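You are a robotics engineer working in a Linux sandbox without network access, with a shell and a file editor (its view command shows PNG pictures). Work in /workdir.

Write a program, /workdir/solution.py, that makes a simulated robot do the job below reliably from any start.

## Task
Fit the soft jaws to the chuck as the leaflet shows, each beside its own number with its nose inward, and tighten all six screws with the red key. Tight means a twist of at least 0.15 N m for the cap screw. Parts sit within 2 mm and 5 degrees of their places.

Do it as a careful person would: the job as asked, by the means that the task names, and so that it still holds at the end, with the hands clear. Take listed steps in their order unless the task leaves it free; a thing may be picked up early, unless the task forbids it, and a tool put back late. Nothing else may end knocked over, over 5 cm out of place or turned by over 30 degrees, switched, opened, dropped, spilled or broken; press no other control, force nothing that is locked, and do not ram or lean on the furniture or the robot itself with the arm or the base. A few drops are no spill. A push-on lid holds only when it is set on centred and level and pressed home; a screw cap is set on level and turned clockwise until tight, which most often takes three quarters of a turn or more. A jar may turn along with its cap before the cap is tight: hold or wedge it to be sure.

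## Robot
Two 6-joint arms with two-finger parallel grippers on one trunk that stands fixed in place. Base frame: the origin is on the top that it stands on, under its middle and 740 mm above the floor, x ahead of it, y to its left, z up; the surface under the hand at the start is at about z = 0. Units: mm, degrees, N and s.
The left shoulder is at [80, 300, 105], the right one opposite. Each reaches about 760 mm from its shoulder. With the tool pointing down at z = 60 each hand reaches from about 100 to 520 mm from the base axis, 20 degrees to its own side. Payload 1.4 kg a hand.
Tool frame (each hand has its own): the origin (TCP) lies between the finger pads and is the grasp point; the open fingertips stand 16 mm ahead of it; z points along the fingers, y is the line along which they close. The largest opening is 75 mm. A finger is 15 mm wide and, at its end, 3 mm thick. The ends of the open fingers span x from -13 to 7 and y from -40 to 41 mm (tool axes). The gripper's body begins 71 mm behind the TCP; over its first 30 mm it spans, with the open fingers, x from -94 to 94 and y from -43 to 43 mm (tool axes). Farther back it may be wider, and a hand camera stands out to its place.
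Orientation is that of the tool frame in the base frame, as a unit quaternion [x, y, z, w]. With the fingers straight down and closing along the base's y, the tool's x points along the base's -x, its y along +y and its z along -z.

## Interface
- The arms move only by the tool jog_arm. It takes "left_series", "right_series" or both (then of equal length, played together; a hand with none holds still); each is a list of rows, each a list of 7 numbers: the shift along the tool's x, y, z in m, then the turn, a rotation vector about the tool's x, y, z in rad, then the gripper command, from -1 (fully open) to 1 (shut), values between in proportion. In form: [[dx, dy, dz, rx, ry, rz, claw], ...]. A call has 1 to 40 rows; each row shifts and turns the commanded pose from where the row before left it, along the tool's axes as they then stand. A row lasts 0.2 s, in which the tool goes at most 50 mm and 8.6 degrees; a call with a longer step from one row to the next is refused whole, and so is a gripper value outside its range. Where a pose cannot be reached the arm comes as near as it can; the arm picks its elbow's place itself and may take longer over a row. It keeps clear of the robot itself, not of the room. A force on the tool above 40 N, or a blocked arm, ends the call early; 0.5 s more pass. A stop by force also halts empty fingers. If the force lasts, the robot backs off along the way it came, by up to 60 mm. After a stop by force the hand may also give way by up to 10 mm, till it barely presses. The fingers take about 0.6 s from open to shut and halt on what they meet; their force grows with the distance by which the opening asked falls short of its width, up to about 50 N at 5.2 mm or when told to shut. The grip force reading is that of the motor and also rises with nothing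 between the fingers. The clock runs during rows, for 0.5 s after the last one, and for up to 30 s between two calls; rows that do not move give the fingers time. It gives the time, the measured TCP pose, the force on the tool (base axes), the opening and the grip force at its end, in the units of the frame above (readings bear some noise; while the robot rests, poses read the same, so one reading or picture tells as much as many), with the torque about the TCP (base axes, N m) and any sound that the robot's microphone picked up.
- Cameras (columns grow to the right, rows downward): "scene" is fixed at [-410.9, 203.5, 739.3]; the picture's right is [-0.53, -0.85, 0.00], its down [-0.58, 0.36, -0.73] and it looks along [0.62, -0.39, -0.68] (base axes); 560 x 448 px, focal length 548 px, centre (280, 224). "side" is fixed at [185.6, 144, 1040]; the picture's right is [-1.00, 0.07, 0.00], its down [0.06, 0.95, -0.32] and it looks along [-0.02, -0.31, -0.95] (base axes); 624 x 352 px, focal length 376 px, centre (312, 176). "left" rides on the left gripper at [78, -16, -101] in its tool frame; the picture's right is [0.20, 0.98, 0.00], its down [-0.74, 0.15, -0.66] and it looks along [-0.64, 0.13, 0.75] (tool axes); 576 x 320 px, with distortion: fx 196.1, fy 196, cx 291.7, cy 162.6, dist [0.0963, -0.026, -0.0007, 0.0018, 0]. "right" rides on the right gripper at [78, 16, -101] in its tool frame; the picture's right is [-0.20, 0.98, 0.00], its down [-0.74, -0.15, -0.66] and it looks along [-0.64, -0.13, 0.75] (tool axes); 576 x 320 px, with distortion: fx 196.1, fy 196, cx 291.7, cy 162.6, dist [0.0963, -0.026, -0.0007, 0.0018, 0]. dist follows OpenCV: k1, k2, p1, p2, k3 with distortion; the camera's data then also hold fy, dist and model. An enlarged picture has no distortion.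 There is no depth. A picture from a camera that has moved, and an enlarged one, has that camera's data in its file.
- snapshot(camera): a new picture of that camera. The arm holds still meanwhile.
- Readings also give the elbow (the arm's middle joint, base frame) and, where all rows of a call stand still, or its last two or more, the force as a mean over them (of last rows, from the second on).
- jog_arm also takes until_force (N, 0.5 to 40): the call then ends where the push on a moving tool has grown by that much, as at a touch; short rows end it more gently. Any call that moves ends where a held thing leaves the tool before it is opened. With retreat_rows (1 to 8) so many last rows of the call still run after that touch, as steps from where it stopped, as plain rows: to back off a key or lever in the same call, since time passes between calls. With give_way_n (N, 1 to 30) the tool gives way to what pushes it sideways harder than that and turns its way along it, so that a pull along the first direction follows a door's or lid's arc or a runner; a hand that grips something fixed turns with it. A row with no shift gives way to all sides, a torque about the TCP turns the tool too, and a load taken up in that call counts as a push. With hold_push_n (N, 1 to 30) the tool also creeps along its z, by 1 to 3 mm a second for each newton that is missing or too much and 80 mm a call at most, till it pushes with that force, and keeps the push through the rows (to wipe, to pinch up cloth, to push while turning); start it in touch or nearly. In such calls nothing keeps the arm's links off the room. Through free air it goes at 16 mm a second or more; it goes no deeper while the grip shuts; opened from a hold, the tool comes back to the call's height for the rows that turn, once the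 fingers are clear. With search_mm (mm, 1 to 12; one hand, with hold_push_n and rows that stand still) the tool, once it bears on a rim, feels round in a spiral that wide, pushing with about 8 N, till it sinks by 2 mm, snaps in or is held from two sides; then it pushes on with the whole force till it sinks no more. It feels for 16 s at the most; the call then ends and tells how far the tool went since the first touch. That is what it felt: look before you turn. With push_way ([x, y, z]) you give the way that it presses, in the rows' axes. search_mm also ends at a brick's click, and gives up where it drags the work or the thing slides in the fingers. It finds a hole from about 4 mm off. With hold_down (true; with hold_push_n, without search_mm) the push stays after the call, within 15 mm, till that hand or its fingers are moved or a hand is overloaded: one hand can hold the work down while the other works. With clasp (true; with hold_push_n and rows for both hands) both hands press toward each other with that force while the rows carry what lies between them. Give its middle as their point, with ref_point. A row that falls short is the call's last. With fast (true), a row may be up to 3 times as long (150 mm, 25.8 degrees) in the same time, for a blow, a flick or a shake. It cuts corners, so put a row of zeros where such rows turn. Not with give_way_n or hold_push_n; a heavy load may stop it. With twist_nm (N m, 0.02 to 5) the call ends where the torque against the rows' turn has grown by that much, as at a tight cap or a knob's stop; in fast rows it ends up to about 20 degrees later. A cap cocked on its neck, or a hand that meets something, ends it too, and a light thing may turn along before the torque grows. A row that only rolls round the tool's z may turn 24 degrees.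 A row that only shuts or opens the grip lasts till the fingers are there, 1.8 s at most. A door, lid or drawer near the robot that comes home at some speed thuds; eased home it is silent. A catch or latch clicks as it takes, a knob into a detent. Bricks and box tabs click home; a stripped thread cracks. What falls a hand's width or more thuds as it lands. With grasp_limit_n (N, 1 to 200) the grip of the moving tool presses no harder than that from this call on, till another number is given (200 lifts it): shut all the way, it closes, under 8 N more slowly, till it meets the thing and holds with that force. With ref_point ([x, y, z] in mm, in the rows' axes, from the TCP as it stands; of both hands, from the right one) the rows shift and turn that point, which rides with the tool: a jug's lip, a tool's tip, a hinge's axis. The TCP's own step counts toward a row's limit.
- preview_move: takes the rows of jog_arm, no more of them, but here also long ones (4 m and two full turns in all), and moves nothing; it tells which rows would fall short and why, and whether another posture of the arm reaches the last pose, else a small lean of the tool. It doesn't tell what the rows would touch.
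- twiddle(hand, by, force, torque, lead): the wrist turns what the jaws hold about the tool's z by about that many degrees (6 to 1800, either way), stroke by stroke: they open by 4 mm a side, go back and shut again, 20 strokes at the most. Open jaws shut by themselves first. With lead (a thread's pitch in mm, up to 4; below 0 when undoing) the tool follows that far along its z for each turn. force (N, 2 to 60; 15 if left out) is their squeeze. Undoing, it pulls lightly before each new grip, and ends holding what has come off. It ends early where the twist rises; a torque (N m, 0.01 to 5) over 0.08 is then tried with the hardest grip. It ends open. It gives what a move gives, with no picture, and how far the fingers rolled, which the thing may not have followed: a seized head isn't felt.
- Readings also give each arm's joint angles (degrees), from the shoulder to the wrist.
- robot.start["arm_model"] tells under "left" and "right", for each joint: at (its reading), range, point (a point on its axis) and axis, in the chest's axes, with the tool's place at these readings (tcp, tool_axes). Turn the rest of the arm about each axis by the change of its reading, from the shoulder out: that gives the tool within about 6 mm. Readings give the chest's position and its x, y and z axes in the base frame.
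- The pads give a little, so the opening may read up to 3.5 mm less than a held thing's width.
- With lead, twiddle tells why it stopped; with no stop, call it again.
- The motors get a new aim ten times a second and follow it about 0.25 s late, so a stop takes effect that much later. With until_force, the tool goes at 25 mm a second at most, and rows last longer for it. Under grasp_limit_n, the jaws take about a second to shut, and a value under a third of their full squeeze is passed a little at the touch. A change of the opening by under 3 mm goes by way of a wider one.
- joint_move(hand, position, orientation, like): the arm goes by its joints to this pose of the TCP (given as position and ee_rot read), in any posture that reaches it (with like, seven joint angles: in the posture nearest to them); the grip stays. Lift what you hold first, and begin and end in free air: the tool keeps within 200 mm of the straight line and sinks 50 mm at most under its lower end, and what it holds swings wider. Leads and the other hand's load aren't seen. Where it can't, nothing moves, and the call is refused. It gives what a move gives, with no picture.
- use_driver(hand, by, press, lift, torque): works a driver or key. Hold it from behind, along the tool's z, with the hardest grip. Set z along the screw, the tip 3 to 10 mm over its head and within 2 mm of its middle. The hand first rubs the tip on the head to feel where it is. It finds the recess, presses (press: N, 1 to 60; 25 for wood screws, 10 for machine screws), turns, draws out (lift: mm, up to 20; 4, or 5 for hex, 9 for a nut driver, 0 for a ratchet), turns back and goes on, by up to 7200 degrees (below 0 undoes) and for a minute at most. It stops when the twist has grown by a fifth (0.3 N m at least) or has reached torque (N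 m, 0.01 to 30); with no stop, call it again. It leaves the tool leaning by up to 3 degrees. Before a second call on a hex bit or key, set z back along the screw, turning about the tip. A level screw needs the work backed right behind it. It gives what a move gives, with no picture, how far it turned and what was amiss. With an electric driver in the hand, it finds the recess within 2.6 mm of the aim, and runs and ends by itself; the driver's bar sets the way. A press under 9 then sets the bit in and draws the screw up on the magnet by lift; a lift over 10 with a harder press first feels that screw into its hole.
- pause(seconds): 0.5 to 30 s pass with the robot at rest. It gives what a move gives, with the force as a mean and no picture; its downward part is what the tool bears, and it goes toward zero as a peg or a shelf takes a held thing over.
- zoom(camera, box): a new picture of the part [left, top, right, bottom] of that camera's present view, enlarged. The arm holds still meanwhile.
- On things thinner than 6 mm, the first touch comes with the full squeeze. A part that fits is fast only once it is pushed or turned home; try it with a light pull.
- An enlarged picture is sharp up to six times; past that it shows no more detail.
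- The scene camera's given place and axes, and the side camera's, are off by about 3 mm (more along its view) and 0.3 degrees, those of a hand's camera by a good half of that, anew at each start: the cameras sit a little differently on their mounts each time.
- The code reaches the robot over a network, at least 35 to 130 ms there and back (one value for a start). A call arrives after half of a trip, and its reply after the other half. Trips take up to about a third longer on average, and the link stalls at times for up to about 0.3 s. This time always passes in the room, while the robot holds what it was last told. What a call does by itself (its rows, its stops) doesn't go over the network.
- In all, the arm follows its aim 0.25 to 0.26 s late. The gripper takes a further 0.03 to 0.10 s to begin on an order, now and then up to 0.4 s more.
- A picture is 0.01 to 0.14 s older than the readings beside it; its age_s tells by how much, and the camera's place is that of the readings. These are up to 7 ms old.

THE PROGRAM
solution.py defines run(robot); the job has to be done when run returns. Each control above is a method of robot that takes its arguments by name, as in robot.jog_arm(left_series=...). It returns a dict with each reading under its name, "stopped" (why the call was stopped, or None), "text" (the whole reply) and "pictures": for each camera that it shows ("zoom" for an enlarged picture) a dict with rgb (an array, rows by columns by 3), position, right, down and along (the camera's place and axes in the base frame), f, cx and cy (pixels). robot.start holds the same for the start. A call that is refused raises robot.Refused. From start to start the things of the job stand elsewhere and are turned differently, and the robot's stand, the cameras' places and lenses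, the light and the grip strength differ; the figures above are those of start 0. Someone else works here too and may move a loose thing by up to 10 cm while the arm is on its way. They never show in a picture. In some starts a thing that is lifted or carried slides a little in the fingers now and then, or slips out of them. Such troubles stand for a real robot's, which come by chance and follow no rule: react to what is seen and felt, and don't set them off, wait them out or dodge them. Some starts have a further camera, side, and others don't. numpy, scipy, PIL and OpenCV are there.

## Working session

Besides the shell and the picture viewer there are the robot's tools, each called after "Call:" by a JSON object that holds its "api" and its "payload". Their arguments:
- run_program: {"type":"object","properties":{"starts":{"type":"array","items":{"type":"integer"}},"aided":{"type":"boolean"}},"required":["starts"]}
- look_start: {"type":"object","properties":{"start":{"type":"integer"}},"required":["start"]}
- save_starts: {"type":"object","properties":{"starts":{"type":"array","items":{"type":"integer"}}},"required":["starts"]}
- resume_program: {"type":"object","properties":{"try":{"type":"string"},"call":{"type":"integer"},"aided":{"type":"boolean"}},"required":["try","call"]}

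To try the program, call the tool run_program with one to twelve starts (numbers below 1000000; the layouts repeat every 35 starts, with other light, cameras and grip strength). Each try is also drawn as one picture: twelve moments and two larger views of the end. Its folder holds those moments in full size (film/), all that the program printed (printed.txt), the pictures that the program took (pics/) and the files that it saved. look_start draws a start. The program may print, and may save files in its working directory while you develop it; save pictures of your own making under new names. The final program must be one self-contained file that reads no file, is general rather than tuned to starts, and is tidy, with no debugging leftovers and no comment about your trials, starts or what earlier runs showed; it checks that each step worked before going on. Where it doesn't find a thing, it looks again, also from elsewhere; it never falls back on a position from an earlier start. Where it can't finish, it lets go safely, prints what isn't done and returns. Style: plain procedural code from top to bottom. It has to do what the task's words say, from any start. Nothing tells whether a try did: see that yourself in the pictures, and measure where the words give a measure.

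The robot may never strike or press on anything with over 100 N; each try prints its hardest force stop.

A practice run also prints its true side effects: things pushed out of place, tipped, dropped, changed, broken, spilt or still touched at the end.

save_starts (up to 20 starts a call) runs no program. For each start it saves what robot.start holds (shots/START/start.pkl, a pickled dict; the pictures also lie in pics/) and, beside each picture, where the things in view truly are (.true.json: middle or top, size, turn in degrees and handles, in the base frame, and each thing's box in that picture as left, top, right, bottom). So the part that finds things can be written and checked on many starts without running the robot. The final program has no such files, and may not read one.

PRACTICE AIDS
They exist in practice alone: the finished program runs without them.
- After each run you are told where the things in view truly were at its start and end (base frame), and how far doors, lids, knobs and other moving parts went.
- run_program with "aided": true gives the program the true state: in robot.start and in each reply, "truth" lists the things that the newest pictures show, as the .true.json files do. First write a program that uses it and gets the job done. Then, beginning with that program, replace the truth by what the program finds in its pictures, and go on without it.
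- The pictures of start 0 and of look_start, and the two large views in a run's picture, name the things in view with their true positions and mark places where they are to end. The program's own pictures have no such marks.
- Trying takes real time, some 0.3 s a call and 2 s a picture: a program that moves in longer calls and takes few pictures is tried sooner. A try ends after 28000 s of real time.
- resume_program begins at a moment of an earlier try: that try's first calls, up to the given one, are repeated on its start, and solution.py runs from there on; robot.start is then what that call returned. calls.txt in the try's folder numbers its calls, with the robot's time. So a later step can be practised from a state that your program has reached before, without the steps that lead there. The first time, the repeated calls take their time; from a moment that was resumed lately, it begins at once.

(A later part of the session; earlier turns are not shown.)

```bash
cd /workdir; cat dev/m2.py dev/m3.py
```

```text
from m1 import *

# ---------------------------------------------------------------- fitting outlines to pictures
# An outline is an array with a row per edge point: place, tangent, outward direction, the colour
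# weights by which the inside exceeds the outside (zeros: any contrast), and the normal of its face.

DARK, LIGHT, ANY = (-.33, -.34, -.33), (.33, .34, .33), (0, 0, 0)
HUES = [(1, -.7, -.3), (.5, .5, -1), (-1, .2, .8)]


def edge_rows(places, tangents, outward, colour, face):
    places = np.atleast_2d(places)
    return np.hstack([np.broadcast_to(np.asarray(a, float), places.shape) for a in (places, tangents, outward, colour, face)])


def ring(middle, radius, colour, n=24, start=0, end=360, face=UP):
    a = (start + (end - start) * (np.arange(n) + .5) / n) * DEG
    out = np.c_[np.cos(a), np.sin(a), 0 * a]
    return edge_rows(np.array(middle) + radius * out, np.cross(UP, out), out, colour, face)


def segment(a, b, outward, colour, n=6, face=(0, 0, 0)):
    a, b = np.array(a, float), np.array(b, float)
    return edge_rows(a + (b - a) * (np.arange(n)[:, None] + 1) / (n + 1), unit(b - a), outward, colour, face)


def patch(middle, u, v, colour, n=6, sides=(0, 1, 2, 3)):
    """The border of a rectangle with half sides u and v; it faces along u x v."""
    middle, u, v = (np.array(a, float) for a in (middle, u, v))
    borders = [(u, v), (v, u), (-u, v), (-v, u)]
    return np.vstack([segment(middle + o - t, middle + o + t, unit(o), colour, n, unit(np.cross(u, v))) for o, t in [borders[k] for k in sides]])


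def barrel(eye, radius, low, high, colour, n=8):
    """The two silhouette lines of a cylinder about the z axis, seen from eye."""
    toward = np.arctan2(eye[1], eye[0]) / DEG
    half = np.arccos(min(1, radius / max(np.hypot(eye[0], eye[1]), 1e-6))) / DEG
    return np.vstack([segment(polar(radius, a, low), polar(radius, a, high), polar(1, a), colour, n) for a in (toward - half, toward + half)])


def pixels(picture, X):
    return picture.f * X[..., :2] / np.maximum(X[..., 2:], 10) + [picture.cx - .5, picture.cy - .5]


def project(picture, points):
    return pixels(picture, apply(inverse(picture.pose), points))


def rays(picture, u):
    u = np.asarray(u, float)
    d = np.concatenate([(u - [picture.cx - .5, picture.cy - .5]) / picture.f, np.ones(u.shape[:-1] + (1,))], -1)
    return unit(d @ picture.pose[:3, :3].T)


def at_height(picture, u, z):
    d, eye = rays(picture, u), picture.pose[:3, 3]
    return eye + d * (z - eye[2]) / np.minimum(d[..., 2:], -1e-3)


def sample(image, u):
    grid_u = u.reshape(u.shape[0], -1, 2).astype("f4")
    return cv2.remap(image, grid_u[..., 0], grid_u[..., 1], cv2.INTER_LINEAR, borderMode=cv2.BORDER_REPLICATE).reshape(*u.shape[:-1], -1)


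def in_sight(picture, X):
    """Which points of the camera's frame lie in the picture and are not behind the hand."""
    u = pixels(picture, X)
    h, w = picture.rgb.shape[:2]
    ok = (X[..., 2] > 20) & (u[..., 0] > 3) & (u[..., 0] < w - 4) & (u[..., 1] > 3) & (u[..., 1] < h - 4)
    ok[ok] = picture.hidden[u[ok][:, 1].astype(int), u[ok][:, 0].astype(int)] == 0
    return ok


def lay_outline(picture, T, outline):
    """The outline's points that the picture can show: rows, their numbers, pixels and outward normals."""
    C = inverse(picture.pose) @ T
    eye = inverse(C)[:3, 3]
    rows = outline(eye) if callable(outline) else outline
    X = apply(C, rows[:, :3])
    faced = (unit(eye - rows[:, :3]) * rows[:, 12:]).sum(1) >= .12 * np.abs(rows[:, 12:]).max(1)
    index = np.nonzero(faced & in_sight(picture, X))[0]
    rows, X = rows[index], X[index]
    u = pixels(picture, X)
    along, out = (pixels(picture, X + .05 * rows[:, k:k + 3] @ C[:3, :3].T) - u for k in (3, 6))
    normal = unit(along[:, ::-1] * [1, -1])
    return rows, index, u, normal * np.where((normal * out).sum(1) < 0, -1, 1)[:, None]


def contrast(change, colour, share):
    return np.where(np.abs(colour).sum(1)[:, None] > 0, np.einsum("nkc,nc->nk", change, colour), share * np.linalg.norm(change, axis=2))


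def blurred(picture, sigma):
    if sigma not in picture.blurs:
        picture.blurs[sigma] = cv2.GaussianBlur(picture.rgb.astype("f4"), (0, 0), sigma)
    return picture.blurs[sigma]


def find_edges(picture, u, normal, colour, reach):
    """Distance along each normal to the best edge within reach, and its strength."""
    s = np.arange(-int(reach * 2) - 3, int(reach * 2) + 4) / 2
    line, side = u[:, None] + s[None, :, None] * normal[:, None], 1.5 * (normal[:, ::-1] * [1, -1])[:, None]
    profile = sum(sample(blurred(picture, 1.), line + k * side) for k in (-1, 0, 1)) / 3
    g, s = contrast((profile[:, :-4] - profile[:, 4:]) / 2, colour, .58), s[2:-2]
    peak = (g[:, 1:-1] >= g[:, :-2]) & (g[:, 1:-1] > g[:, 2:])
    merit = np.sqrt(np.maximum(g[:, 1:-1], 0)) * (1 - .5 * (s[1:-1] / (reach + .5)) ** 2)
    k, i = np.argmax(np.where(peak, merit, -1), axis=1) + 1, np.arange(len(u))
    a, b, c, peak = g[i, k - 1], g[i, k], g[i, k + 1], peak[i, k - 1]
    return s[k] + peak * .25 * (a - c) / np.minimum(a - 2 * b + c, -1e-6), b * peak


def edge_slopes(picture, T, places, targets, normal):
    """Pixel misses of outline points, and how they change with a small move of the thing."""
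    C = inverse(picture.pose) @ T
    X = apply(C, places)
    g = (picture.f / X[:, 2:] * np.c_[normal, -(normal * X[:, :2]).sum(1) / X[:, 2]]) @ C[:3, :3]
    return ((targets - pixels(picture, X)) * normal).sum(1), np.c_[g, np.cross(places, g)]


def fit(pictures, prior, outline, spread, start=None, reaches=(9, 6, 4, 2.5, 2.5), weak=1.2):
    """The pose that lays the outline on the pictures' edges. spread: trust in the prior (mm, degrees)."""
    T = prior if start is None else start
    trust = np.diag(1 / np.r_[spread[:3], np.array(spread[3:]) * DEG] ** 2)
    for reach in reaches:
        found, shown = [], 0
        for picture in pictures:
            rows, index, u, normal = lay_outline(picture, T, outline)
            shown += len(rows)
            if len(rows):
                s, strength = find_edges(picture, u, normal, rows[:, 9:12], reach)
                k = strength > weak
                found.append((picture, rows[k, :3], (u + s[:, None] * normal)[k], normal[k], np.minimum(strength[k] / (4 * weak), 1), index[k]))
        if sum(len(f[1]) for f in found) < 6:
            return Bag(pose=T, share=0., count=0, shown=shown, doubt=np.full(6, 99.), found=[])
        for k in range(4):
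            H, b, misses = trust.copy(), -trust @ between(prior, T), []
            for picture, places, targets, normal, weight, _ in found:
                miss, J = edge_slopes(picture, T, places, targets, normal)
                weight = weight / (1 + (miss / (reach * (.4 if k else .8))) ** 2) ** 2
                H += J.T @ (J * weight[:, None])
                b += J.T @ (weight * miss)
                misses.append(miss)
            T = T @ nudge(np.linalg.solve(H, b))
    count = int((np.abs(np.concatenate(misses)) < 1.2).sum())
    return Bag(pose=T, share=count / shown, count=count, shown=shown, found=found, information=H,
               doubt=np.sqrt(np.diag(np.linalg.inv(H))) / [1, 1, 1, DEG, DEG, DEG])


def slide(picture, poses, outline, span, level=None):
    """Of these poses, each slid over the picture by up to span pixels, the best on its edges: (score, pose)."""
    sigma = max(1., round(span / 12))
    image = blurred(picture, sigma)
    slope = [cv2.Sobel(image, -1, 1 - k, k) * (sigma / 8) * (picture.hidden == 0)[..., None] for k in (0, 1)]
    for g in slope:
        g[[0, -1]] = g[:, [0, -1]] = 0
    steps = np.arange(-np.ceil(span / sigma), np.ceil(span / sigma) + 1) * sigma
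    shifts = np.c_[tuple(grid(steps, steps))]
    best, eye = (-1., poses[0]), picture.pose[:3, 3]
    open_view = Bag(**{**vars(picture), "hidden": np.zeros_like(picture.hidden)})
    for T in poses:
        rows, _, u, normal = lay_outline(open_view, T, outline)
        if len(rows) < 8:
            continue
        where = u[:, None] + shifts
        change = -sum(sample(slope[k], where) * normal[:, k, None, None] for k in (0, 1))
        score = np.tanh(contrast(change, rows[:, 9:12], .3) / 5).sum(0) / (len(rows) + 8)
        k = np.argmax(score)
        if score[k] > best[0]:
            middle = apply(T, rows[:, :3].mean(0))
            target = project(picture, middle) + shifts[k]
            moved = eye + rays(picture, target) * np.linalg.norm(middle - eye) if level is None else at_height(picture, target, middle[2])
            best = score[k], shifted(T, moved - middle)
    return best


def hand_shapes(gap):
    """Convex pieces of the hand, in the tool's frame."""
    finger = np.array([[6, 0, 17], [6, 3, 17], [-6, 0, 17], [-6, 3, 17], [7, 0, -50], [7, 23, -50], [-60, 0, -27], [-60, 16, -27], [-97, 0, -42], [-97, 23, -42], [-97, 23, -55], [-97, 0, -55]], float) + [0, gap / 2, 0]
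    wide = max(43, gap / 2 + 24)
    return [finger, finger * [1, -1, 1], np.c_[tuple(grid([-97, 8], [-wide, wide], [-76, -50]))]]


def cover(picture, points, margin=0, mask=None):
    """Mark the convex hull of these points as hidden."""
    mask = picture.hidden if mask is None else mask
    hull = cv2.convexHull(np.clip(project(picture, points), -8000, 8000).round().astype("i4"))
    cv2.fillConvexPoly(mask, hull, 1)
    if margin:
        cv2.polylines(mask, [hull], True, 1, 2 * int(margin) + 1)


def prepare(picture, mount=None):
    picture.blurs, picture.hidden = {}, np.zeros(picture.rgb.shape[:2], "u1")
    if mount is not None:
        for shape in hand_shapes(picture.gap):
            cover(picture, apply(picture.pose @ inverse(mount), shape), 2 + picture.f / 110)
    return picture


def drum(eye, radius, low, high, colour, n=8, ends=(1, 1), chamfer=0.):
    """The silhouette of a cylinder about the z axis, with its lower and upper end where asked."""
    toward = np.arctan2(eye[1], eye[0]) / DEG
    rows = [barrel(eye, radius, low, high, colour, n)]
    for z, wanted, near in ((low, ends[0], eye[2] > low), (high, ends[1], eye[2] < high)):
        if wanted:
            middle = toward + (0 if near else 180)
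            rows.append(ring((0, 0, z), radius - chamfer, colour, 10, middle - 75, middle + 75, (0, 0, 0)))
    return np.vstack(rows)


def unless_overlapped(rows, eye, inside):
    """Turn away the rows whose line of sight passes through another piece."""
    way = unit(rows[:, :3] - eye)
    crossed = inside(rows[:, None, :3] + np.arange(-45, 45, 1.5)[:, None] * way[:, None]).any(1)
    rows[crossed, 12:] = way[crossed]
    return rows


def in_drum(radius, low, high):
    return lambda P: (P[..., 0] ** 2 + P[..., 1] ** 2 < radius ** 2) & (P[..., 2] > low) & (P[..., 2] < high)


def rounded_box(eye, middle, half, radius, colour, counts):
    """The silhouette lines of a box with rounded edges."""
    core, rows = np.array(half, float) - radius, []
    for k in range(3):
        i, j, axis = (k + 1) % 3, (k + 2) % 3, np.eye(3)[k]
        for si, sj in zip(*grid((-1, 1), (-1, 1))):
            corner = np.zeros(3)
            corner[i], corner[j] = si * core[i], sj * core[j]
            view = (eye - middle - corner) * (1 - axis)
            out = unit(np.cross(axis, view))
            out *= np.sign(out[i] * si + out[j] * sj)
            lean = radius / np.linalg.norm(view)
            out = out * np.sqrt(1 - lean ** 2) + unit(view) * lean
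            on_rim = out[i] * si > -.02 and out[j] * sj > -.02
            place = middle + corner + radius * out
            rows.append(segment(place - axis * (core[k] + 1), place + axis * (core[k] + 1), out, colour, counts[k], (0, 0, 0) if on_rim else -unit(view)))
    return np.vstack(rows)
from m2 import *

# ---------------------------------------------------------------- the things of the job
# Each thing has an outline for the cameras and solids (frame, half sides, corner radius) for the planner.

CHUCK_TOP, SEAT, HOLE = 55.5, 6.5, 13.
SCREW, SHANK, KEY = 35., 27., 110.
RED = HUES[0]


def solid(middle, half, radius=0., R=np.eye(3)):
    return frame(middle, R), np.array(half, float), radius


def post(radius, low, high):
    return solid((0, 0, (low + high) / 2), (radius, radius, (high - low) / 2), radius)


def rod(a, b, radius):
    way = unit(b - a)
    side = unit(np.cross(way, [.3, .9, .1]))
    return solid((a + b) / 2, (radius, radius, np.linalg.norm(b - a) / 2 + radius / 2), radius, np.c_[side, np.cross(way, side), way])


def make_chuck(pose):
    rows, solids = [], [post(82.5, -CHUCK_TOP, 0), solid((0, 0, 3 - CHUCK_TOP), (95, 95, 3))]
    for k in range(3):
        rows += [patch(polar(62, 30 + 120 * k), (10, 0, 0), (0, 9, 0), HUES[k]), ring(polar(58, 78 + 120 * k), 7.5, DARK),
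                 ring((0, 0, -.8), 82.5, ANY, 14, 120 * k + 14, 120 * k + 106)]
        rows += [ring(polar(r, 120 * k, 8), 3.45, DARK, 10) for r in (42, 68)]
        solids.append(solid(polar(55, 120 * k, 4), (28, 13, 4), 0, spin(2, 120 * k * DEG)))
    return Bag(kind="chuck", pose=pose, outline=np.vstack(rows), solids=solids)


def seat_of(chuck, k):
    return chuck.pose @ flat(*polar(55, 120 * k, SEAT), 120 * k + 180)


def make_jaw(k, pose):
    """Its origin lies under the middle between the holes; x points to the nose."""
    rows = [ring((x, 0, 30), 8, ANY, 16) for x in (-HOLE, HOLE)]
    rows += [patch((0, 0, 30), (4.8, 0, 0), (0, 9.9, 0), HUES[k]), patch((3.4, 0, 30), (29.6, 0, 0), (0, 13.1, 0), ANY, 8, (1, 2, 3)),
             patch((-26.1, 0, 17.3), (0, -12, 0), (0, 0, 11.8), HUES[k]), segment((43, -5, 24.5), (43, 5, 24.5), (1, 0, 0), ANY, 3, UP)]
    for s in (-1, 1):
        rows += [patch((0, s * 13.1, 16.5), (-s * 9, 0, 0), (0, 0, 8.9), HUES[k], 5),
                 segment((-26, s * 13.1, .6), (25, s * 13.1, .6), -UP, ANY, 6, (0, s, 0)),
                 segment((-26.1, s * 13.1, 4), (-26.1, s * 13.1, 30), (-1, 0, 0), ANY, 5, (0, s, 0)),
                 segment((33, s * 13.1, 24.5), (43, s * 5, 24.5), (.6, s * .8, 0), ANY, 4, UP),
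                 segment((33, s * 13.1, 4), (43, s * 5, 4), -UP, ANY, 4, (.6, s * .8, 0))]
    return Bag(kind="jaw", number=k, pose=pose, outline=np.vstack(rows), solids=[solid((3.5, 0, 15), (29.5, 13, 15)), solid((34, 0, 14.5), (9, 9, 10.5), 5)])


def screw_outline(sunk, eye):
    """A screw with its tip at the origin, of which the lowest part may be out of sight."""
    shank = drum(eye, 4.05, sunk, SHANK, DARK, 14, (sunk == 0, 0))
    head = drum(eye, 6.6, SHANK, SCREW, DARK, 5, (1, 1), .15)
    return np.vstack([unless_overlapped(shank, eye, in_drum(7, SHANK - .5, SCREW)), unless_overlapped(head, eye, in_drum(4.5, 0, SHANK - 1))])


def make_screw(pose, sunk=0.):
    return Bag(kind="screw", pose=pose, outline=partial(screw_outline, sunk), solids=[post(4, 0, SHANK), post(6.5, SHANK, SCREW)])


def key_outline(sunk, eye):
    """The key with its tip at the origin and its handle along x."""
    middle, half = np.array([0, 0, KEY - 9.7]), np.array([40, 8.8, 9.7])

    def in_handle(P):
        return (np.abs(P - middle) < half).all(-1)
    return np.vstack([unless_overlapped(rounded_box(eye, middle, half, 4.8, RED, (14, 4, 4)), eye, in_drum(7.5, 79.5, 90)),
                      unless_overlapped(drum(eye, 7, 79.5, 92, RED, 5, (1, 0), .3), eye, in_handle),
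                      unless_overlapped(barrel(eye, 3.3, sunk, 79, ANY, 24), eye, lambda P: in_handle(P) | in_drum(7.5, 79.5, 92)(P))])


def make_key(pose, sunk=0.):
    return Bag(kind="key", pose=pose, outline=partial(key_outline, sunk), solids=[post(3.5, 0, 80), post(7, 80, 92), solid((0, 0, KEY - 10), (40, 9, 10))])


def make_leaflet(pose, berth):
    """A folded card that stands like a roof; its ridge runs along x."""
    return Bag(kind="leaflet", pose=pose, berth=berth, solids=[solid((0, s * 38, 130), (218, 10, 143), 0, spin(0, s * 20 * DEG)) for s in (-1, 1)])


def corners(thing, pose=None):
    """Points whose hull holds the thing."""
    points = []
    for T, half, radius in thing.solids:
        a, z = grid(np.arange(22.5, 360, 45) * DEG, (-half[2], half[2]))
        out = np.c_[np.cos(a), np.sin(a)]
        points.append(apply(T, np.c_[np.sign(out) * (half[:2] - radius) + 1.08 * radius * out, z]))
    return apply(thing.pose if pose is None else pose, np.vstack(points))


def middle_of(thing):
    points = corners(thing, np.eye(4))
    return apply(thing.pose, (points.min(0) + points.max(0)) / 2)


def cover_thing(picture, thing, margin=2.):
    for part in thing.solids:
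        cover(picture, corners(Bag(pose=thing.pose, solids=[part])), margin * picture.f / 150)


def view(arm, points, pad=8, hide=()):
    """An enlarged picture of these points, with the hand, its load and the given things masked."""
    picture = prepare(look(arm, points, pad), arm.mount)
    for thing in hide:
        cover_thing(picture, thing)
    return picture


def outline_points(thing):
    return apply(thing.pose, thing.outline[:, :3]) if thing.kind == "chuck" else corners(thing)


# ---------------------------------------------------------------- calibration
# The joints read a few degrees off. Sightings of one fixed thing from many sides tell by how much.

def note_sighting(arm, picture, found):
    seen = inverse(picture.pose) @ found.pose
    tool = inverse(arm.mount @ seen)
    lever = np.block([[tool[:3, :3], np.cross(tool[:3, 3], tool[:3, :3].T).T], [np.zeros((3, 3)), tool[:3, :3]]])
    scatter = 2 * np.linalg.inv(found.information) + lever @ np.diag([.4 ** 2] * 3 + [(.15 * DEG) ** 2] * 3) @ lever.T
    arm.samples.append((picture.q, seen, np.linalg.inv(np.linalg.cholesky(scatter))))


def calibrate(arm, thing, height):
    q, seen, whiten = (np.array(a) for a in zip(*arm.samples))
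    x, y = thing.pose[:2, 3]
    guess = flat(x, y, height, yaw_of(thing.pose))
    spread = np.array([.3, 1, 1.5, 3, 3, 3, .01, .3, .3, .7, .7, .01, 2, 2, 2, .3, .3, .3, 50, 50, ZSPREAD[0], 20])

    def misses(v):
        arm.bias, arm.sag = v[:6] * DEG, v[6:12] * DEG
        arm.mount = arm.stated_mount @ nudge(np.r_[v[12:15], v[15:18] * DEG])
        thing.pose = guess @ flat(*v[18:])
        D = inverse(true_pose(arm, q) @ arm.mount @ seen) @ thing.pose
        e = np.einsum("nij,nj->ni", whiten, np.c_[D[:, :3, 3], turn_of(D[:, :3, :3])])
        size = np.linalg.norm(e, axis=1, keepdims=True)
        return np.r_[(e * robust[0] / np.sqrt(1 + robust[1] * size ** 2 / 36)).ravel(), v / spread]
    v = np.zeros(len(spread))
    for robust in ((1, 0), (1, 1)):
        v = least_squares(misses, v, x_scale=spread, max_nfev=20).x
    return np.sqrt(np.mean(misses(v)[:6 * len(q)] ** 2))


ZSPREAD = [5.]
```

```bash
cd /workdir; cat dev/m4.py dev/m7.py
```

```text
from m3 import *

# ---------------------------------------------------------------- keeping clear


class Trouble(Exception):
    """A step that can't be done from here."""


def hand_beads(arm, gap):
    """Balls (x, y, z, radius) that fill the hand, in the tool's frame."""
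    beads = []
    for z, back in ((15.5, -6), (11, -12), (6, -18), (0, -25), (-8, -35), (-17, -47), (-27, -60), (-38, -92)):
        r = 1.5 + (15.5 - z) * .16
        beads += [(x, s * (gap / 2 + r), z, r) for s in (-1, 1) for x in np.linspace(back + r, 6.5 - r, 3 + (back < -20) + (back < -50))]
    wide = max(43, gap / 2 + 24) - 15
    beads += [(x, y, -61, 17) for x, y in zip(*grid(np.linspace(-82, -7, 4), np.linspace(-wide, wide, 4)))]
    beads += [(-44, 0, z, 36) for z in (-100, -135, -170)]
    eye = arm.stated_mount[:3, 3]
    return np.array(beads + [(*(eye + [7, 0, -4]), 24), (45, eye[1], -112, 16), (12, eye[1] / 2, -112, 18)])


def thing_beads(thing, pose):
    beads = []
    for T, half, _ in thing.solids:
        axis, r = np.argmax(half), np.sort(half)[1]
        along = np.linspace(r - half[axis], half[axis] - r, int(half[axis] / max(r, 5)) + 2)
        beads.append(np.c_[apply(pose @ T, along[:, None] * np.eye(3)[axis]), np.full(len(along), r)])
    return np.vstack(beads)


def distance(points, things):
    """From each point to the nearest of these things, up to 100 mm."""
    flat_points = points.reshape(-1, 3)
    nearest = np.full(len(flat_points), 100.)
    for thing in things:
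        hull = corners(thing)
        near = np.nonzero(((flat_points > hull.min(0) - 100) & (flat_points < hull.max(0) + 100)).all(1))[0]
        for T, half, radius in thing.solids:
            p = np.abs(apply(inverse(thing.pose @ T), flat_points[near])) - half
            a, b = p[:, 0] + radius, p[:, 1] + radius
            side = np.hypot(np.maximum(a, 0), np.maximum(b, 0)) + np.minimum(np.maximum(a, b), 0) - radius
            d = np.hypot(np.maximum(side, 0), np.maximum(p[:, 2], 0)) + np.minimum(np.maximum(side, p[:, 2]), 0)
            nearest[near] = np.minimum(nearest[near], d - getattr(thing, "berth", 0))
    return nearest.reshape(points.shape[:-1])


def arm_beads(arm, q):
    """Balls along the links behind the hand, in the room."""
    T, shoulder, elbow, hinge, wrist, _ = forward(arm, q + arm.bias, True)
    places = [wrist, hinge] + [hinge + (elbow - hinge) * k / 4 for k in range(1, 5)] + [(elbow + shoulder) / 2]
    return np.stack(places, -2), np.array([42, 45, 40, 40, 40, 48, 45])


def arm_as_thing(arm):
    T, shoulder, elbow, hinge, wrist, _ = forward(arm, arm.q + arm.bias, True)
    hand = (T @ frame((0, 0, -90)), np.array([100., 65, 108]), 0.)
    return Bag(kind="arm", pose=np.eye(4), berth=25, solids=[rod(np.r_[arm.base, 0], shoulder, 50), rod(shoulder, elbow, 45), rod(elbow, hinge, 45), rod(hinge, wrist, 45), hand])


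def make_mast():
    """The post that stands between the arms."""
    foot = np.array([-15., 0, 0])
    return Bag(kind="mast", pose=np.eye(4), berth=10, solids=[solid(foot + [0, 0, 35], (55, 55, 35), 55), rod(foot + [0, 0, 60], foot + [-110, 0, 480], 35)])


def clearance(arm, q, gap=None, skip=(), load=True, floor=0.):
    """Room in mm between the arm at each of these joint readings and everything known."""
    q = np.atleast_2d(q)
    beads = hand_beads(arm, arm.gap if gap is None else gap)
    if arm.held and load:
        beads = np.vstack([beads, thing_beads(arm.held, arm.grip)])
    links, radii = arm_beads(arm, q)
    points = np.concatenate([apply(true_pose(arm, q), beads[:, :3]), links], 1)
    things = [t for t in arm.things if t is not arm.held and not any(t is s for s in skip)] + [arm_as_thing(arm.other)]
    own = np.hypot(np.linalg.norm(points[..., :2] - arm.base, axis=-1), np.maximum(points[..., 2] - arm.height, 0)) - 60
    own[:, len(beads):] = 200
    return (np.minimum(np.minimum(distance(points, things), points[..., 2] - floor), own) - np.r_[beads[:, 3], radii]).min(1)


def rate(arm, poses, gap=None, skip=(), load=True, floor=0.):
    """For each pose, the degrees to the joints' limits and the room around the arm (-99: out of reach)."""
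    q = joints_for(arm, poses)
    spare = np.where(np.linalg.norm((true_pose(arm, q) - poses)[:, :3, 3], axis=1) < 1, room(q), -99)
    free = np.full(len(q), -99.)
    if (spare > 0).any():
        free[spare > 0] = clearance(arm, q[spare > 0], gap, skip, load, floor)
    return spare, free


def span(a, b):
    return np.abs((a - b) * [2.5, 2.5, 2, 1.2, 1, .8]).max(-1) / DEG


def way_is_free(arm, a, b, margin, ends):
    """Near its ends a way need not be roomier than they are."""
    n = int(span(a, b) / 4) + 2
    s = np.linspace(0, 1, n + 1)[1:-1]
    need = np.minimum(margin, np.minimum(ends[0] - 2 + .2 * s * span(a, b), ends[1] - 2 + .2 * (1 - s) * span(a, b)))
    return (clearance(arm, a + s[:, None] * (b - a), floor=arm.floor) >= need).all()


def route(arm, goal, margin=22):
    """Joint aims that lead from here to the goal without touching anything."""
    ends = np.array([arm.q, goal])
    free = clearance(arm, ends, floor=arm.floor)
    if way_is_free(arm, arm.q, goal, margin, free):
        return [goal]
    rng = np.random.default_rng(0)
    T = true_pose(arm, ends)
    raised = np.concatenate([frame(rng.normal(0, 12, (40, 3)) + rng.uniform(15, 130, (40, 1)) * UP) @ t for t in T])
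    mixed = ends[0] + rng.uniform(-.1, 1.1, (220, 1)) * (ends[1] - ends[0]) + rng.normal(0, [15, 20, 20, 25, 15, 20], (220, 6)) * DEG
    nodes = np.clip(np.vstack([joints_for(arm, raised), mixed - [0, 15 * DEG, 0, 0, 0, 0]]), LOW + DEG, HIGH - DEG)
    nodes = nodes[clearance(arm, nodes, floor=arm.floor) > margin + 3]
    nodes = nodes[np.argsort(span(nodes, ends[0]) + span(nodes, ends[1]))][:110]
    outward, inward = [], []
    for node in nodes:
        leaves, arrives = (way_is_free(arm, ends[k], node, margin, (free[k], 99)) for k in (0, 1))
        if leaves and arrives:
            return [node, goal]
        for a, b in [(node, b) for b in inward[:6] if leaves] + [(a, node) for a in outward[:6] if arrives]:
            if way_is_free(arm, a, b, margin, (99, 99)):
                return [a, b, goal]
        outward, inward = outward + [node] * int(leaves), inward + [node] * int(arrives)
    if margin > 8:
        return route(arm, goal, margin / 2)
    raise Trouble("no free way for the " + arm.hand + " arm")


# ---------------------------------------------------------------- moving


def eased(start, aims, pace):
    """The way through these aims in steps of about pace degrees that begin and end gently."""
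    path = np.array([start] + list(aims))
    along = np.r_[0, np.cumsum(span(path[1:], path[:-1]) + 1e-6)]
    n = int(along[-1] / pace) + 3
    steps = np.minimum(np.minimum(np.arange(1, n + 1), np.arange(n, 0, -1)) / 2.5, 1)
    at = np.union1d(np.cumsum(steps) / steps.sum() * along[-1] * (1 - 1e-9), along[1:-1])
    return np.stack([np.interp(at, along, path[:, j]) for j in range(6)], 1)


def heed(arm, share):
    """In free air the readings show how far the arm's aim has crept from where it is thought to be."""
    arm.aim = arm.aim + share * (arm.q + arm.way * SLACK - arm.aim)


def travel(arm, T):
    goal = np.clip(joints_for(arm, T), LOW, HIGH)
    for _ in range(3):
        stop = play(arm, eased(arm.aim, route(arm, goal), 9 if arm.held else 12))
        if not stop:
            return heed(arm, .7)
        print("travel stopped:", stop)
    raise Trouble("the " + arm.hand + " arm is blocked: " + stop)


def line(arm, A, B, step):
    """Joint readings along the straight way from A to B, about step mm or degrees apart."""
    v = between(A, B)
    n = int(np.ceil(max(np.linalg.norm(v[:3]), np.linalg.norm(v[3:]) / DEG, 1e-3) / step))
    return joints_for(arm, np.array([A @ nudge(v * k / n) for k in range(1, n + 1)]))


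def levers(arm, q, point):
    """How a point of the tool moves (mm) and turns (rad) per radian of each joint."""
    T, moved = true_pose(arm, q), true_pose(arm, q + 1e-5 * np.eye(6))
    return np.c_[apply(moved, np.array([point], float))[:, 0] - apply(T, point), turn_of(moved[:, :3, :3] @ T[:3, :3].T)].T / 1e-5


def pressing(arm, q, point):
    """The change of aim, a millimetre deep, that pushes this point of the tool straight down."""
    rise = levers(arm, q, point)[2]
    return -rise * GIVE / (rise ** 2 @ GIVE)


def with_lead(arm, path):
    """Aims that run ahead of the path by as much as the joints' friction holds them back."""
    aims, way, last = [], arm.way, arm.aim - arm.way * SLACK
    for q in path:
        way, last = np.clip(way + (q - last) / (.5 * SLACK), -1, 1), q
        aims.append(np.clip(q + way * SLACK, LOW - DEG, HIGH + DEG))
    return aims, way


def aimed_pose(arm):
    return true_pose(arm, arm.aim - arm.way * SLACK)


def follow(arm, path, **options):
    aims, way = with_lead(arm, path)
    stop = play(arm, aims, **options)
    arm.way = 0 * way if stop else way
    return stop


def glide(arm, T, step=8., **options):
    return follow(arm, line(arm, aimed_pose(arm), T, step), **options)


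def settle(arm, T, point=(0, 0, 0), within=.8, tries=5):
    """Shake the joints free of their friction until this point of the tool rests where T puts it."""
    goal = joints_for(arm, T)
    for k in range(tries):
        play(arm, [goal + a * SLACK for a in (1.8, -1.6, 1.3, -1.1, .9, -.7, 0)])
        arm.way = np.zeros(6)
        miss = apply(true_pose(arm), point) - apply(T, point)
        if np.linalg.norm(miss * [1, 1, .4]) < within:
            break
        heed(arm, .7 if k == 0 else .4)
    return miss


def set_gap(arm, gap, **options):
    arm.claw = float(np.clip(1 - gap / 37.5, -1, 1))
    return play(arm, [arm.aim] * 2, **options)
from m6 import *

# ---------------------------------------------------------------- the key

STROKE = 120.


def tip_of(arm):
    return held_pose(arm)[:3, 3]


def station(place, yaw, push=0., lean=0., roll=0.):
    """A pose for the held thing, with the millimetres by which to push on it there."""
    return frame(place, spin(2, yaw * DEG) @ spin(1, lean * DEG) @ spin(0, roll * DEG)), push


def steer(arm, stations, **options):
    poses, pushes = zip(*stations)
    path = joints_for(arm, np.array(poses) @ inverse(arm.grip))
    return follow(arm, [q + push * pressing(arm, q, arm.grip[:3, 3]) if push else q for q, push in zip(path, pushes)], **options)


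def swing(place, start, end, pace, push=0., lean=0.):
    steps = np.linspace(0, 1, int(np.ceil(abs(end - start) / pace)) + 1)[1:]
    return [station(place, start + (end - start) * s, push, lean * s) for s in steps]


def twist_on(arm):
    """The torque about the key's axis."""
    force, moment = (np.array(arm.reading[arm.hand + name], float) for name in ("_ft_force", "_moment"))
    return (moment + np.cross((true_pose(arm)[:3, 3] - tip_of(arm)) / 1000, force))[2]
```

```bash
cd /workdir; cat dev/m5.py dev/m6.py
```

```text
from m4 import *

# ---------------------------------------------------------------- looking round


def wide_view(arm):
    return prepare(look(arm, box=[0, 0, *arm.size]), arm.mount)


def peaks(picture, colour, sigma, least, most=12):
    """Pixels of small patches that stand out in this colour, strongest first."""
    plane = picture.rgb.astype("f4") @ np.array(colour, "f4")
    blob = cv2.GaussianBlur(plane, (0, 0), sigma) - cv2.GaussianBlur(plane, (0, 0), 3 * sigma)
    blob[picture.hidden > 0] = 0
    width = 2 * int(2.5 * sigma) + 1
    v, u = np.nonzero((blob >= cv2.dilate(blob, np.ones((width, width)))) & (blob > least))
    order = np.argsort(-blob[v, u])[:most]
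    return np.c_[u, v][order].astype(float)


def spot_chuck(picture):
    """The best place for the chuck that pairs of coloured labels suggest: (score, pose)."""
    chuck, best = make_chuck(np.eye(4)), (0., None)
    labels = [polar(62, 30 + 120 * k) for k in range(3)]
    spots = [at_height(picture, peaks(picture, HUES[k], 2.5, 14, 8), CHUCK_TOP) for k in range(3)]
    for k in range(3):
        known = labels[(k + 1) % 3] - labels[k]
        for a in spots[k]:
            for b in spots[(k + 1) % 3]:
                if abs(np.linalg.norm(b - a) / np.linalg.norm(known) - 1) < .25 and np.linalg.norm(a - picture.pose[:3, 3]) < 520:
                    yaw = (np.arctan2(*(b - a)[1::-1]) - np.arctan2(*known[1::-1])) / DEG
                    T = flat(*(a + b) / 2, yaw) @ frame(-labels[k] - known / 2)
                    found = fit([picture], T, chuck.outline, (20, 20, 20, 4, 4, 6), reaches=(6, 4, 2.5, 2))
                    if found.count > best[0]:
                        best = found.count, found.pose
    return best


def table_map(pictures, middle, half, step, z=0.):
    """The pictures laid on a level plane: their colours (NaN where unseen) and the plane's points."""
    axis = np.arange(-half, half + 1, step)
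    points = np.stack([*np.meshgrid(middle[0] + axis, middle[1] + axis), np.full((len(axis),) * 2, z)], -1)
    layers = []
    for picture in pictures:
        X = apply(inverse(picture.pose), points)
        layers.append(np.where(in_sight(picture, X)[..., None], sample(blurred(picture, 1.), pixels(picture, X)), np.nan))
    return np.array(layers), points


def spot_leaflet(pictures, chuck):
    """The card's foot is a long straight border between the table and white paper behind it."""
    layers, points = table_map(pictures, chuck.pose[:2, 3], 480, 4.)
    white, n = layers.min(-1), len(points)
    seen = np.isfinite(white)
    white = (np.nansum(white, 0) / np.maximum(seen.sum(0), 1)).astype("f4")
    planes = np.dstack([white, seen.any(0).astype("f4")])
    best = (0., None)
    for yaw in range(0, 360, 2):
        M = cv2.getRotationMatrix2D(((n - 1) / 2,) * 2, yaw, 1)
        turned = cv2.warpAffine(planes, M, (n, n))

        def mean(width, dx, dy):
            box = np.roll(cv2.blur(turned, (width, 4)), (-dy, -dx), (0, 1))
            return box[..., 0] / np.maximum(box[..., 1], .01), box[..., 1]
        (paper, a), (table, b) = mean(105, 0, 3), mean(105, 0, -2)
        score = (paper - table) * np.minimum(np.minimum(a, b) / .7, 1)
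        for side in (-1, 1):
            (inner, a), (outer, b) = mean(5, side * 49, 3), mean(5, side * 57, 3)
            score += .2 * (inner - outer) * np.minimum(a, b)
        score[:n // 2 + 20] = score[n // 2 + 70:] = 0
        v, u = np.unravel_index(np.argmax(score), score.shape)
        if score[v, u] > best[0]:
            best = score[v, u], flat(*chuck.pose[:2, 3], 0, yaw) @ frame((4 * (u - (n - 1) / 2), 4 * (v - (n - 1) / 2) + 96, 0))
    return best


def park(arm, heading):
    here = true_pose(arm)
    bearing = np.arctan2(*(here[:2, 3] - arm.base)[::-1]) / DEG
    radius = np.linalg.norm(here[:2, 3] - arm.base)
    base = np.r_[arm.base, 0]
    stations = [(radius - 15, bearing, max(here[2, 3], 150), 10), (170, bearing, 185, 10), (170, heading, 185, 10)]
    play(arm, eased(arm.aim, [np.clip(joints_for(arm, frame(base + polar(r, a, z), facing(a, tilt))), LOW, HIGH) for r, a, z, tilt in stations], 12))


def lookout(arm, heading, radius=200., z=205., tilt=14.):
    return frame(np.r_[arm.base, 0] + polar(radius, heading, z), facing(heading, tilt))


def bearing_of(arm, point):
    return np.arctan2(*(np.asarray(point)[:2] - arm.base)[::-1]) / DEG


def locate(picture, thing, poses, reach, spread, level=True):
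    """Search for the thing within reach (mm) of these poses, then fit it. spread as for fit."""
    scale = picture.f / np.linalg.norm(poses[0][:3, 3] - picture.pose[:3, 3])
    score, T = slide(picture, poses, thing.outline, reach * scale, level or None)
    coarse = max(4., reach * scale / 6)
    found = fit([picture], T, thing.outline, spread, reaches=(coarse, (coarse + 3) / 2, 3, 2.5, 2.5))
    found.score = score
    return found


def viewpoints(arm, point, spot, yaws, tilts, leans, margin):
    """Free poses from which the point lies at that spot of the tool's frame, with their joint readings."""
    yaw, tilt, lean = grid(bearing_of(arm, point) + np.array(yaws), tilts, leans)
    R = facing(yaw, tilt, lean)
    poses = frame(point - R @ np.array(spot, float), R)
    spare, free = rate(arm, poses, floor=arm.floor)
    poses = poses[(spare > 3) & (free > margin)]
    return poses, joints_for(arm, poses)


def spread_out(arm, poses, q, count):
    """That many of the poses, as unlike as can be, in an order that keeps the way short."""
    chosen = [np.argmin(span(q, arm.q))]
    while len(chosen) < min(count, len(q)):
        chosen.append(np.argmax(np.min([np.linalg.norm((q - q[k]) * [1, 1.5, 1.5, 1, 1.2, .7], axis=1) for k in chosen], 0)))
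    here, order = arm.q, []
    while chosen:
        order.append(chosen.pop(np.argmin(span(q[chosen], here))))
        here = q[order[-1]]
    return poses[order]


def sight(arm, thing, reach, hide=()):
    """Look at a thing that stands about where it is thought to be. Returns the picture and the fit."""
    picture = view(arm, outline_points(thing), 4 + reach, hide)
    return picture, locate(picture, thing, [thing.pose], reach, (reach, reach, reach, 4, 4, 5), False)


def calibrate_on(arm, thing, height, spot, count):
    point = apply(thing.pose, (0, 0, 0 if thing.kind == "chuck" else 20))
    poses, q = viewpoints(arm, point, spot, range(-105, 106, 15), (-10, 0, 10, 20, 30, 40, 50), (-25, -12, 0, 12, 25), 12)
    if len(poses) == 0:
        raise Trouble("no place to look at the " + thing.kind + " from")
    for T in spread_out(arm, poses, q, count):
        travel(arm, T)
        picture, found = sight(arm, thing, 14)
        print("cal", round(found.share, 2), found.count, between(thing.pose, found.pose)[:3], arm.q / DEG)
        if found.share > .55 and found.count > 70:
            note_sighting(arm, picture, found)
            misfit = calibrate(arm, thing, height)
    print("calibrated", misfit, arm.bias / DEG, arm.sag / DEG, between(arm.stated_mount, arm.mount) / [1, 1, 1, DEG, DEG, DEG], thing.pose[:3, 3], yaw_of(thing.pose))


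def find_chuck(arm):
    """Sweep the table with the hand's camera; find the chuck and the leaflet, and calibrate on the chuck."""
    pictures, chuck = [], None
    for heading in (-45, -15, 10, 35, 60, 85):
        play(arm, eased(arm.aim, [joints_for(arm, lookout(arm, heading, 180, 195, 8))], 12))
        pictures.append(wide_view(arm))
        count, T = spot_chuck(pictures[-1])
        if count > 130:
            chuck = make_chuck(T)
            picture, found = sight(arm, chuck, 5)
            note_sighting(arm, picture, found)
    if chuck is None:
        raise Trouble("the chuck isn't found")
    calibrate(arm, chuck, CHUCK_TOP)
    leaflet = make_leaflet(np.eye(4), 25)
    arm.things += [chuck, leaflet]
    for berth in (25, 8):
        for picture in pictures:
            picture.pose = true_pose(arm, picture.q) @ arm.mount
        leaflet.pose, leaflet.berth = spot_leaflet(pictures, chuck)[1], berth
        print("leaflet", leaflet.pose[:2, 3], yaw_of(leaflet.pose))
        if berth == 25:
            calibrate_on(arm, chuck, CHUCK_TOP, (25, 0, 105), 9)
    return chuck
from m5 import *

# ---------------------------------------------------------------- picking up


def is_taken(arm, point, within, kinds):
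    return any(t.kind in kinds and np.linalg.norm((middle_of(t) - point)[:2]) < within for t in arm.things)


def behind(picture, points, things):
    """Which of these points are hidden by the things."""
    eye = picture.pose[:3, 3]
    return distance(points[:, None] + np.linspace(0, 1, 60)[:, None] * (eye - points[:, None]), things).min(1) < 0


def of_kind(arm, *kinds):
    return [t for t in arm.things if t.kind in kinds]


def hue_number(colour):
    """Which of the three label colours this is most like."""
    tint = colour - colour.mean(-1, keepdims=True)
    return np.argmax(tint @ unit(np.array([[1, -.42, -.58], [.55, .4, -.95], [-1, .1, .9]])).T, -1)


def spot_jaw(arm, picture, k):
    """Enlarge each patch of this jaw's colour until one proves to be the jaw."""
    spots = peaks(picture, HUES[k], 2., 9, 14)
    points = at_height(picture, spots[hue_number(blurred(picture, 1.)[spots[:, 1].astype(int), spots[:, 0].astype(int)]) == k], 22)
    points = points[(np.linalg.norm(points - picture.pose[:3, 3], axis=1) < 560) & ~behind(picture, points, of_kind(arm, "chuck", "leaflet", "block", "key", "holder"))]
    for point in points[:4]:
        close = view(arm, point + np.c_[tuple(grid((-55, 55), (-55, 55), (0,)))], 2)
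        jaw = make_jaw(k, np.eye(4))
        found = locate(close, jaw, [flat(*point[:2], 0, yaw) for yaw in range(0, 360, 12)], 26, (20, 20, 15, 3, 3, 10))
        print("jaw?", k, point, round(found.score, 2), round(found.share, 2), found.count, found.pose[:3, 3], round(yaw_of(found.pose)))
        label = sample(blurred(close, 1.), project(close, apply(found.pose, np.c_[tuple(grid((-3, 3), (-8, 8), (30,)))]))[None])
        if found.share > .62 and found.count > 45 and hue_number(label[0].mean(0)) == k:
            jaw.pose = found.pose
            return jaw


def held_pose(arm):
    return true_pose(arm) @ arm.grip


def check_grip(arm, reach=5., spread=(3, 3, 3, 3, 5, 3)):
    """Measure how the thing lies in the hand."""
    thing = arm.held
    thing.pose = held_pose(arm)
    picture = view(arm, corners(thing), 8)
    found = locate(picture, thing, [thing.pose], reach, spread, False)
    print("in hand", round(found.share, 2), found.count, between(thing.pose, found.pose) / [1, 1, 1, DEG, DEG, DEG], found.doubt, "gap", arm.gap)
    if found.share > .55:
        arm.grip = inverse(true_pose(arm)) @ found.pose
    return found


def jaw_grips():
    """Poses of a jaw in the tool's frame: held by its sides, nose out or in, the hand tilted or not."""
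    yaw, tilt = grid((0, 180), (0, 8, -8, 16, -16, 24, 32, 40))
    return inverse(frame((4, 0, 24), facing(yaw, tilt))), tilt


def rate_stack(arm, poses, heights, gap, skip):
    """The least joint room and clearance over these heights above the poses."""
    ratings = np.array([rate(arm, shifted(poses, h * UP), gap, skip, False) for h in heights])
    return ratings[:, 0].min(0), ratings[:, 1].min(0)


def merit(spare, free, enough=(12, 10)):
    return np.where((spare > 1.5) & (free > 1), np.minimum(spare / enough[0], 1) + np.minimum(free / enough[1], 1), -9)


def upright(pose):
    """The same axis, without any turn about it."""
    axis = pose[:3, 2]
    return frame(pose[:3, 3], turn(unit(np.cross(UP, axis)) * np.arccos(np.clip(axis[2], -1, 1))))


def head_holds(arm, pose, yaws, tilts):
    """Tool poses that have a screw's head between the fingertips."""
    yaw, tilt = grid(bearing_of(arm, pose[:3, 3]) + np.array(yaws), tilts)
    R = facing(yaw, tilt)
    return upright(pose) @ frame([0, 0, 31.5] - R @ [0, 0, 11], R), yaw, tilt
```

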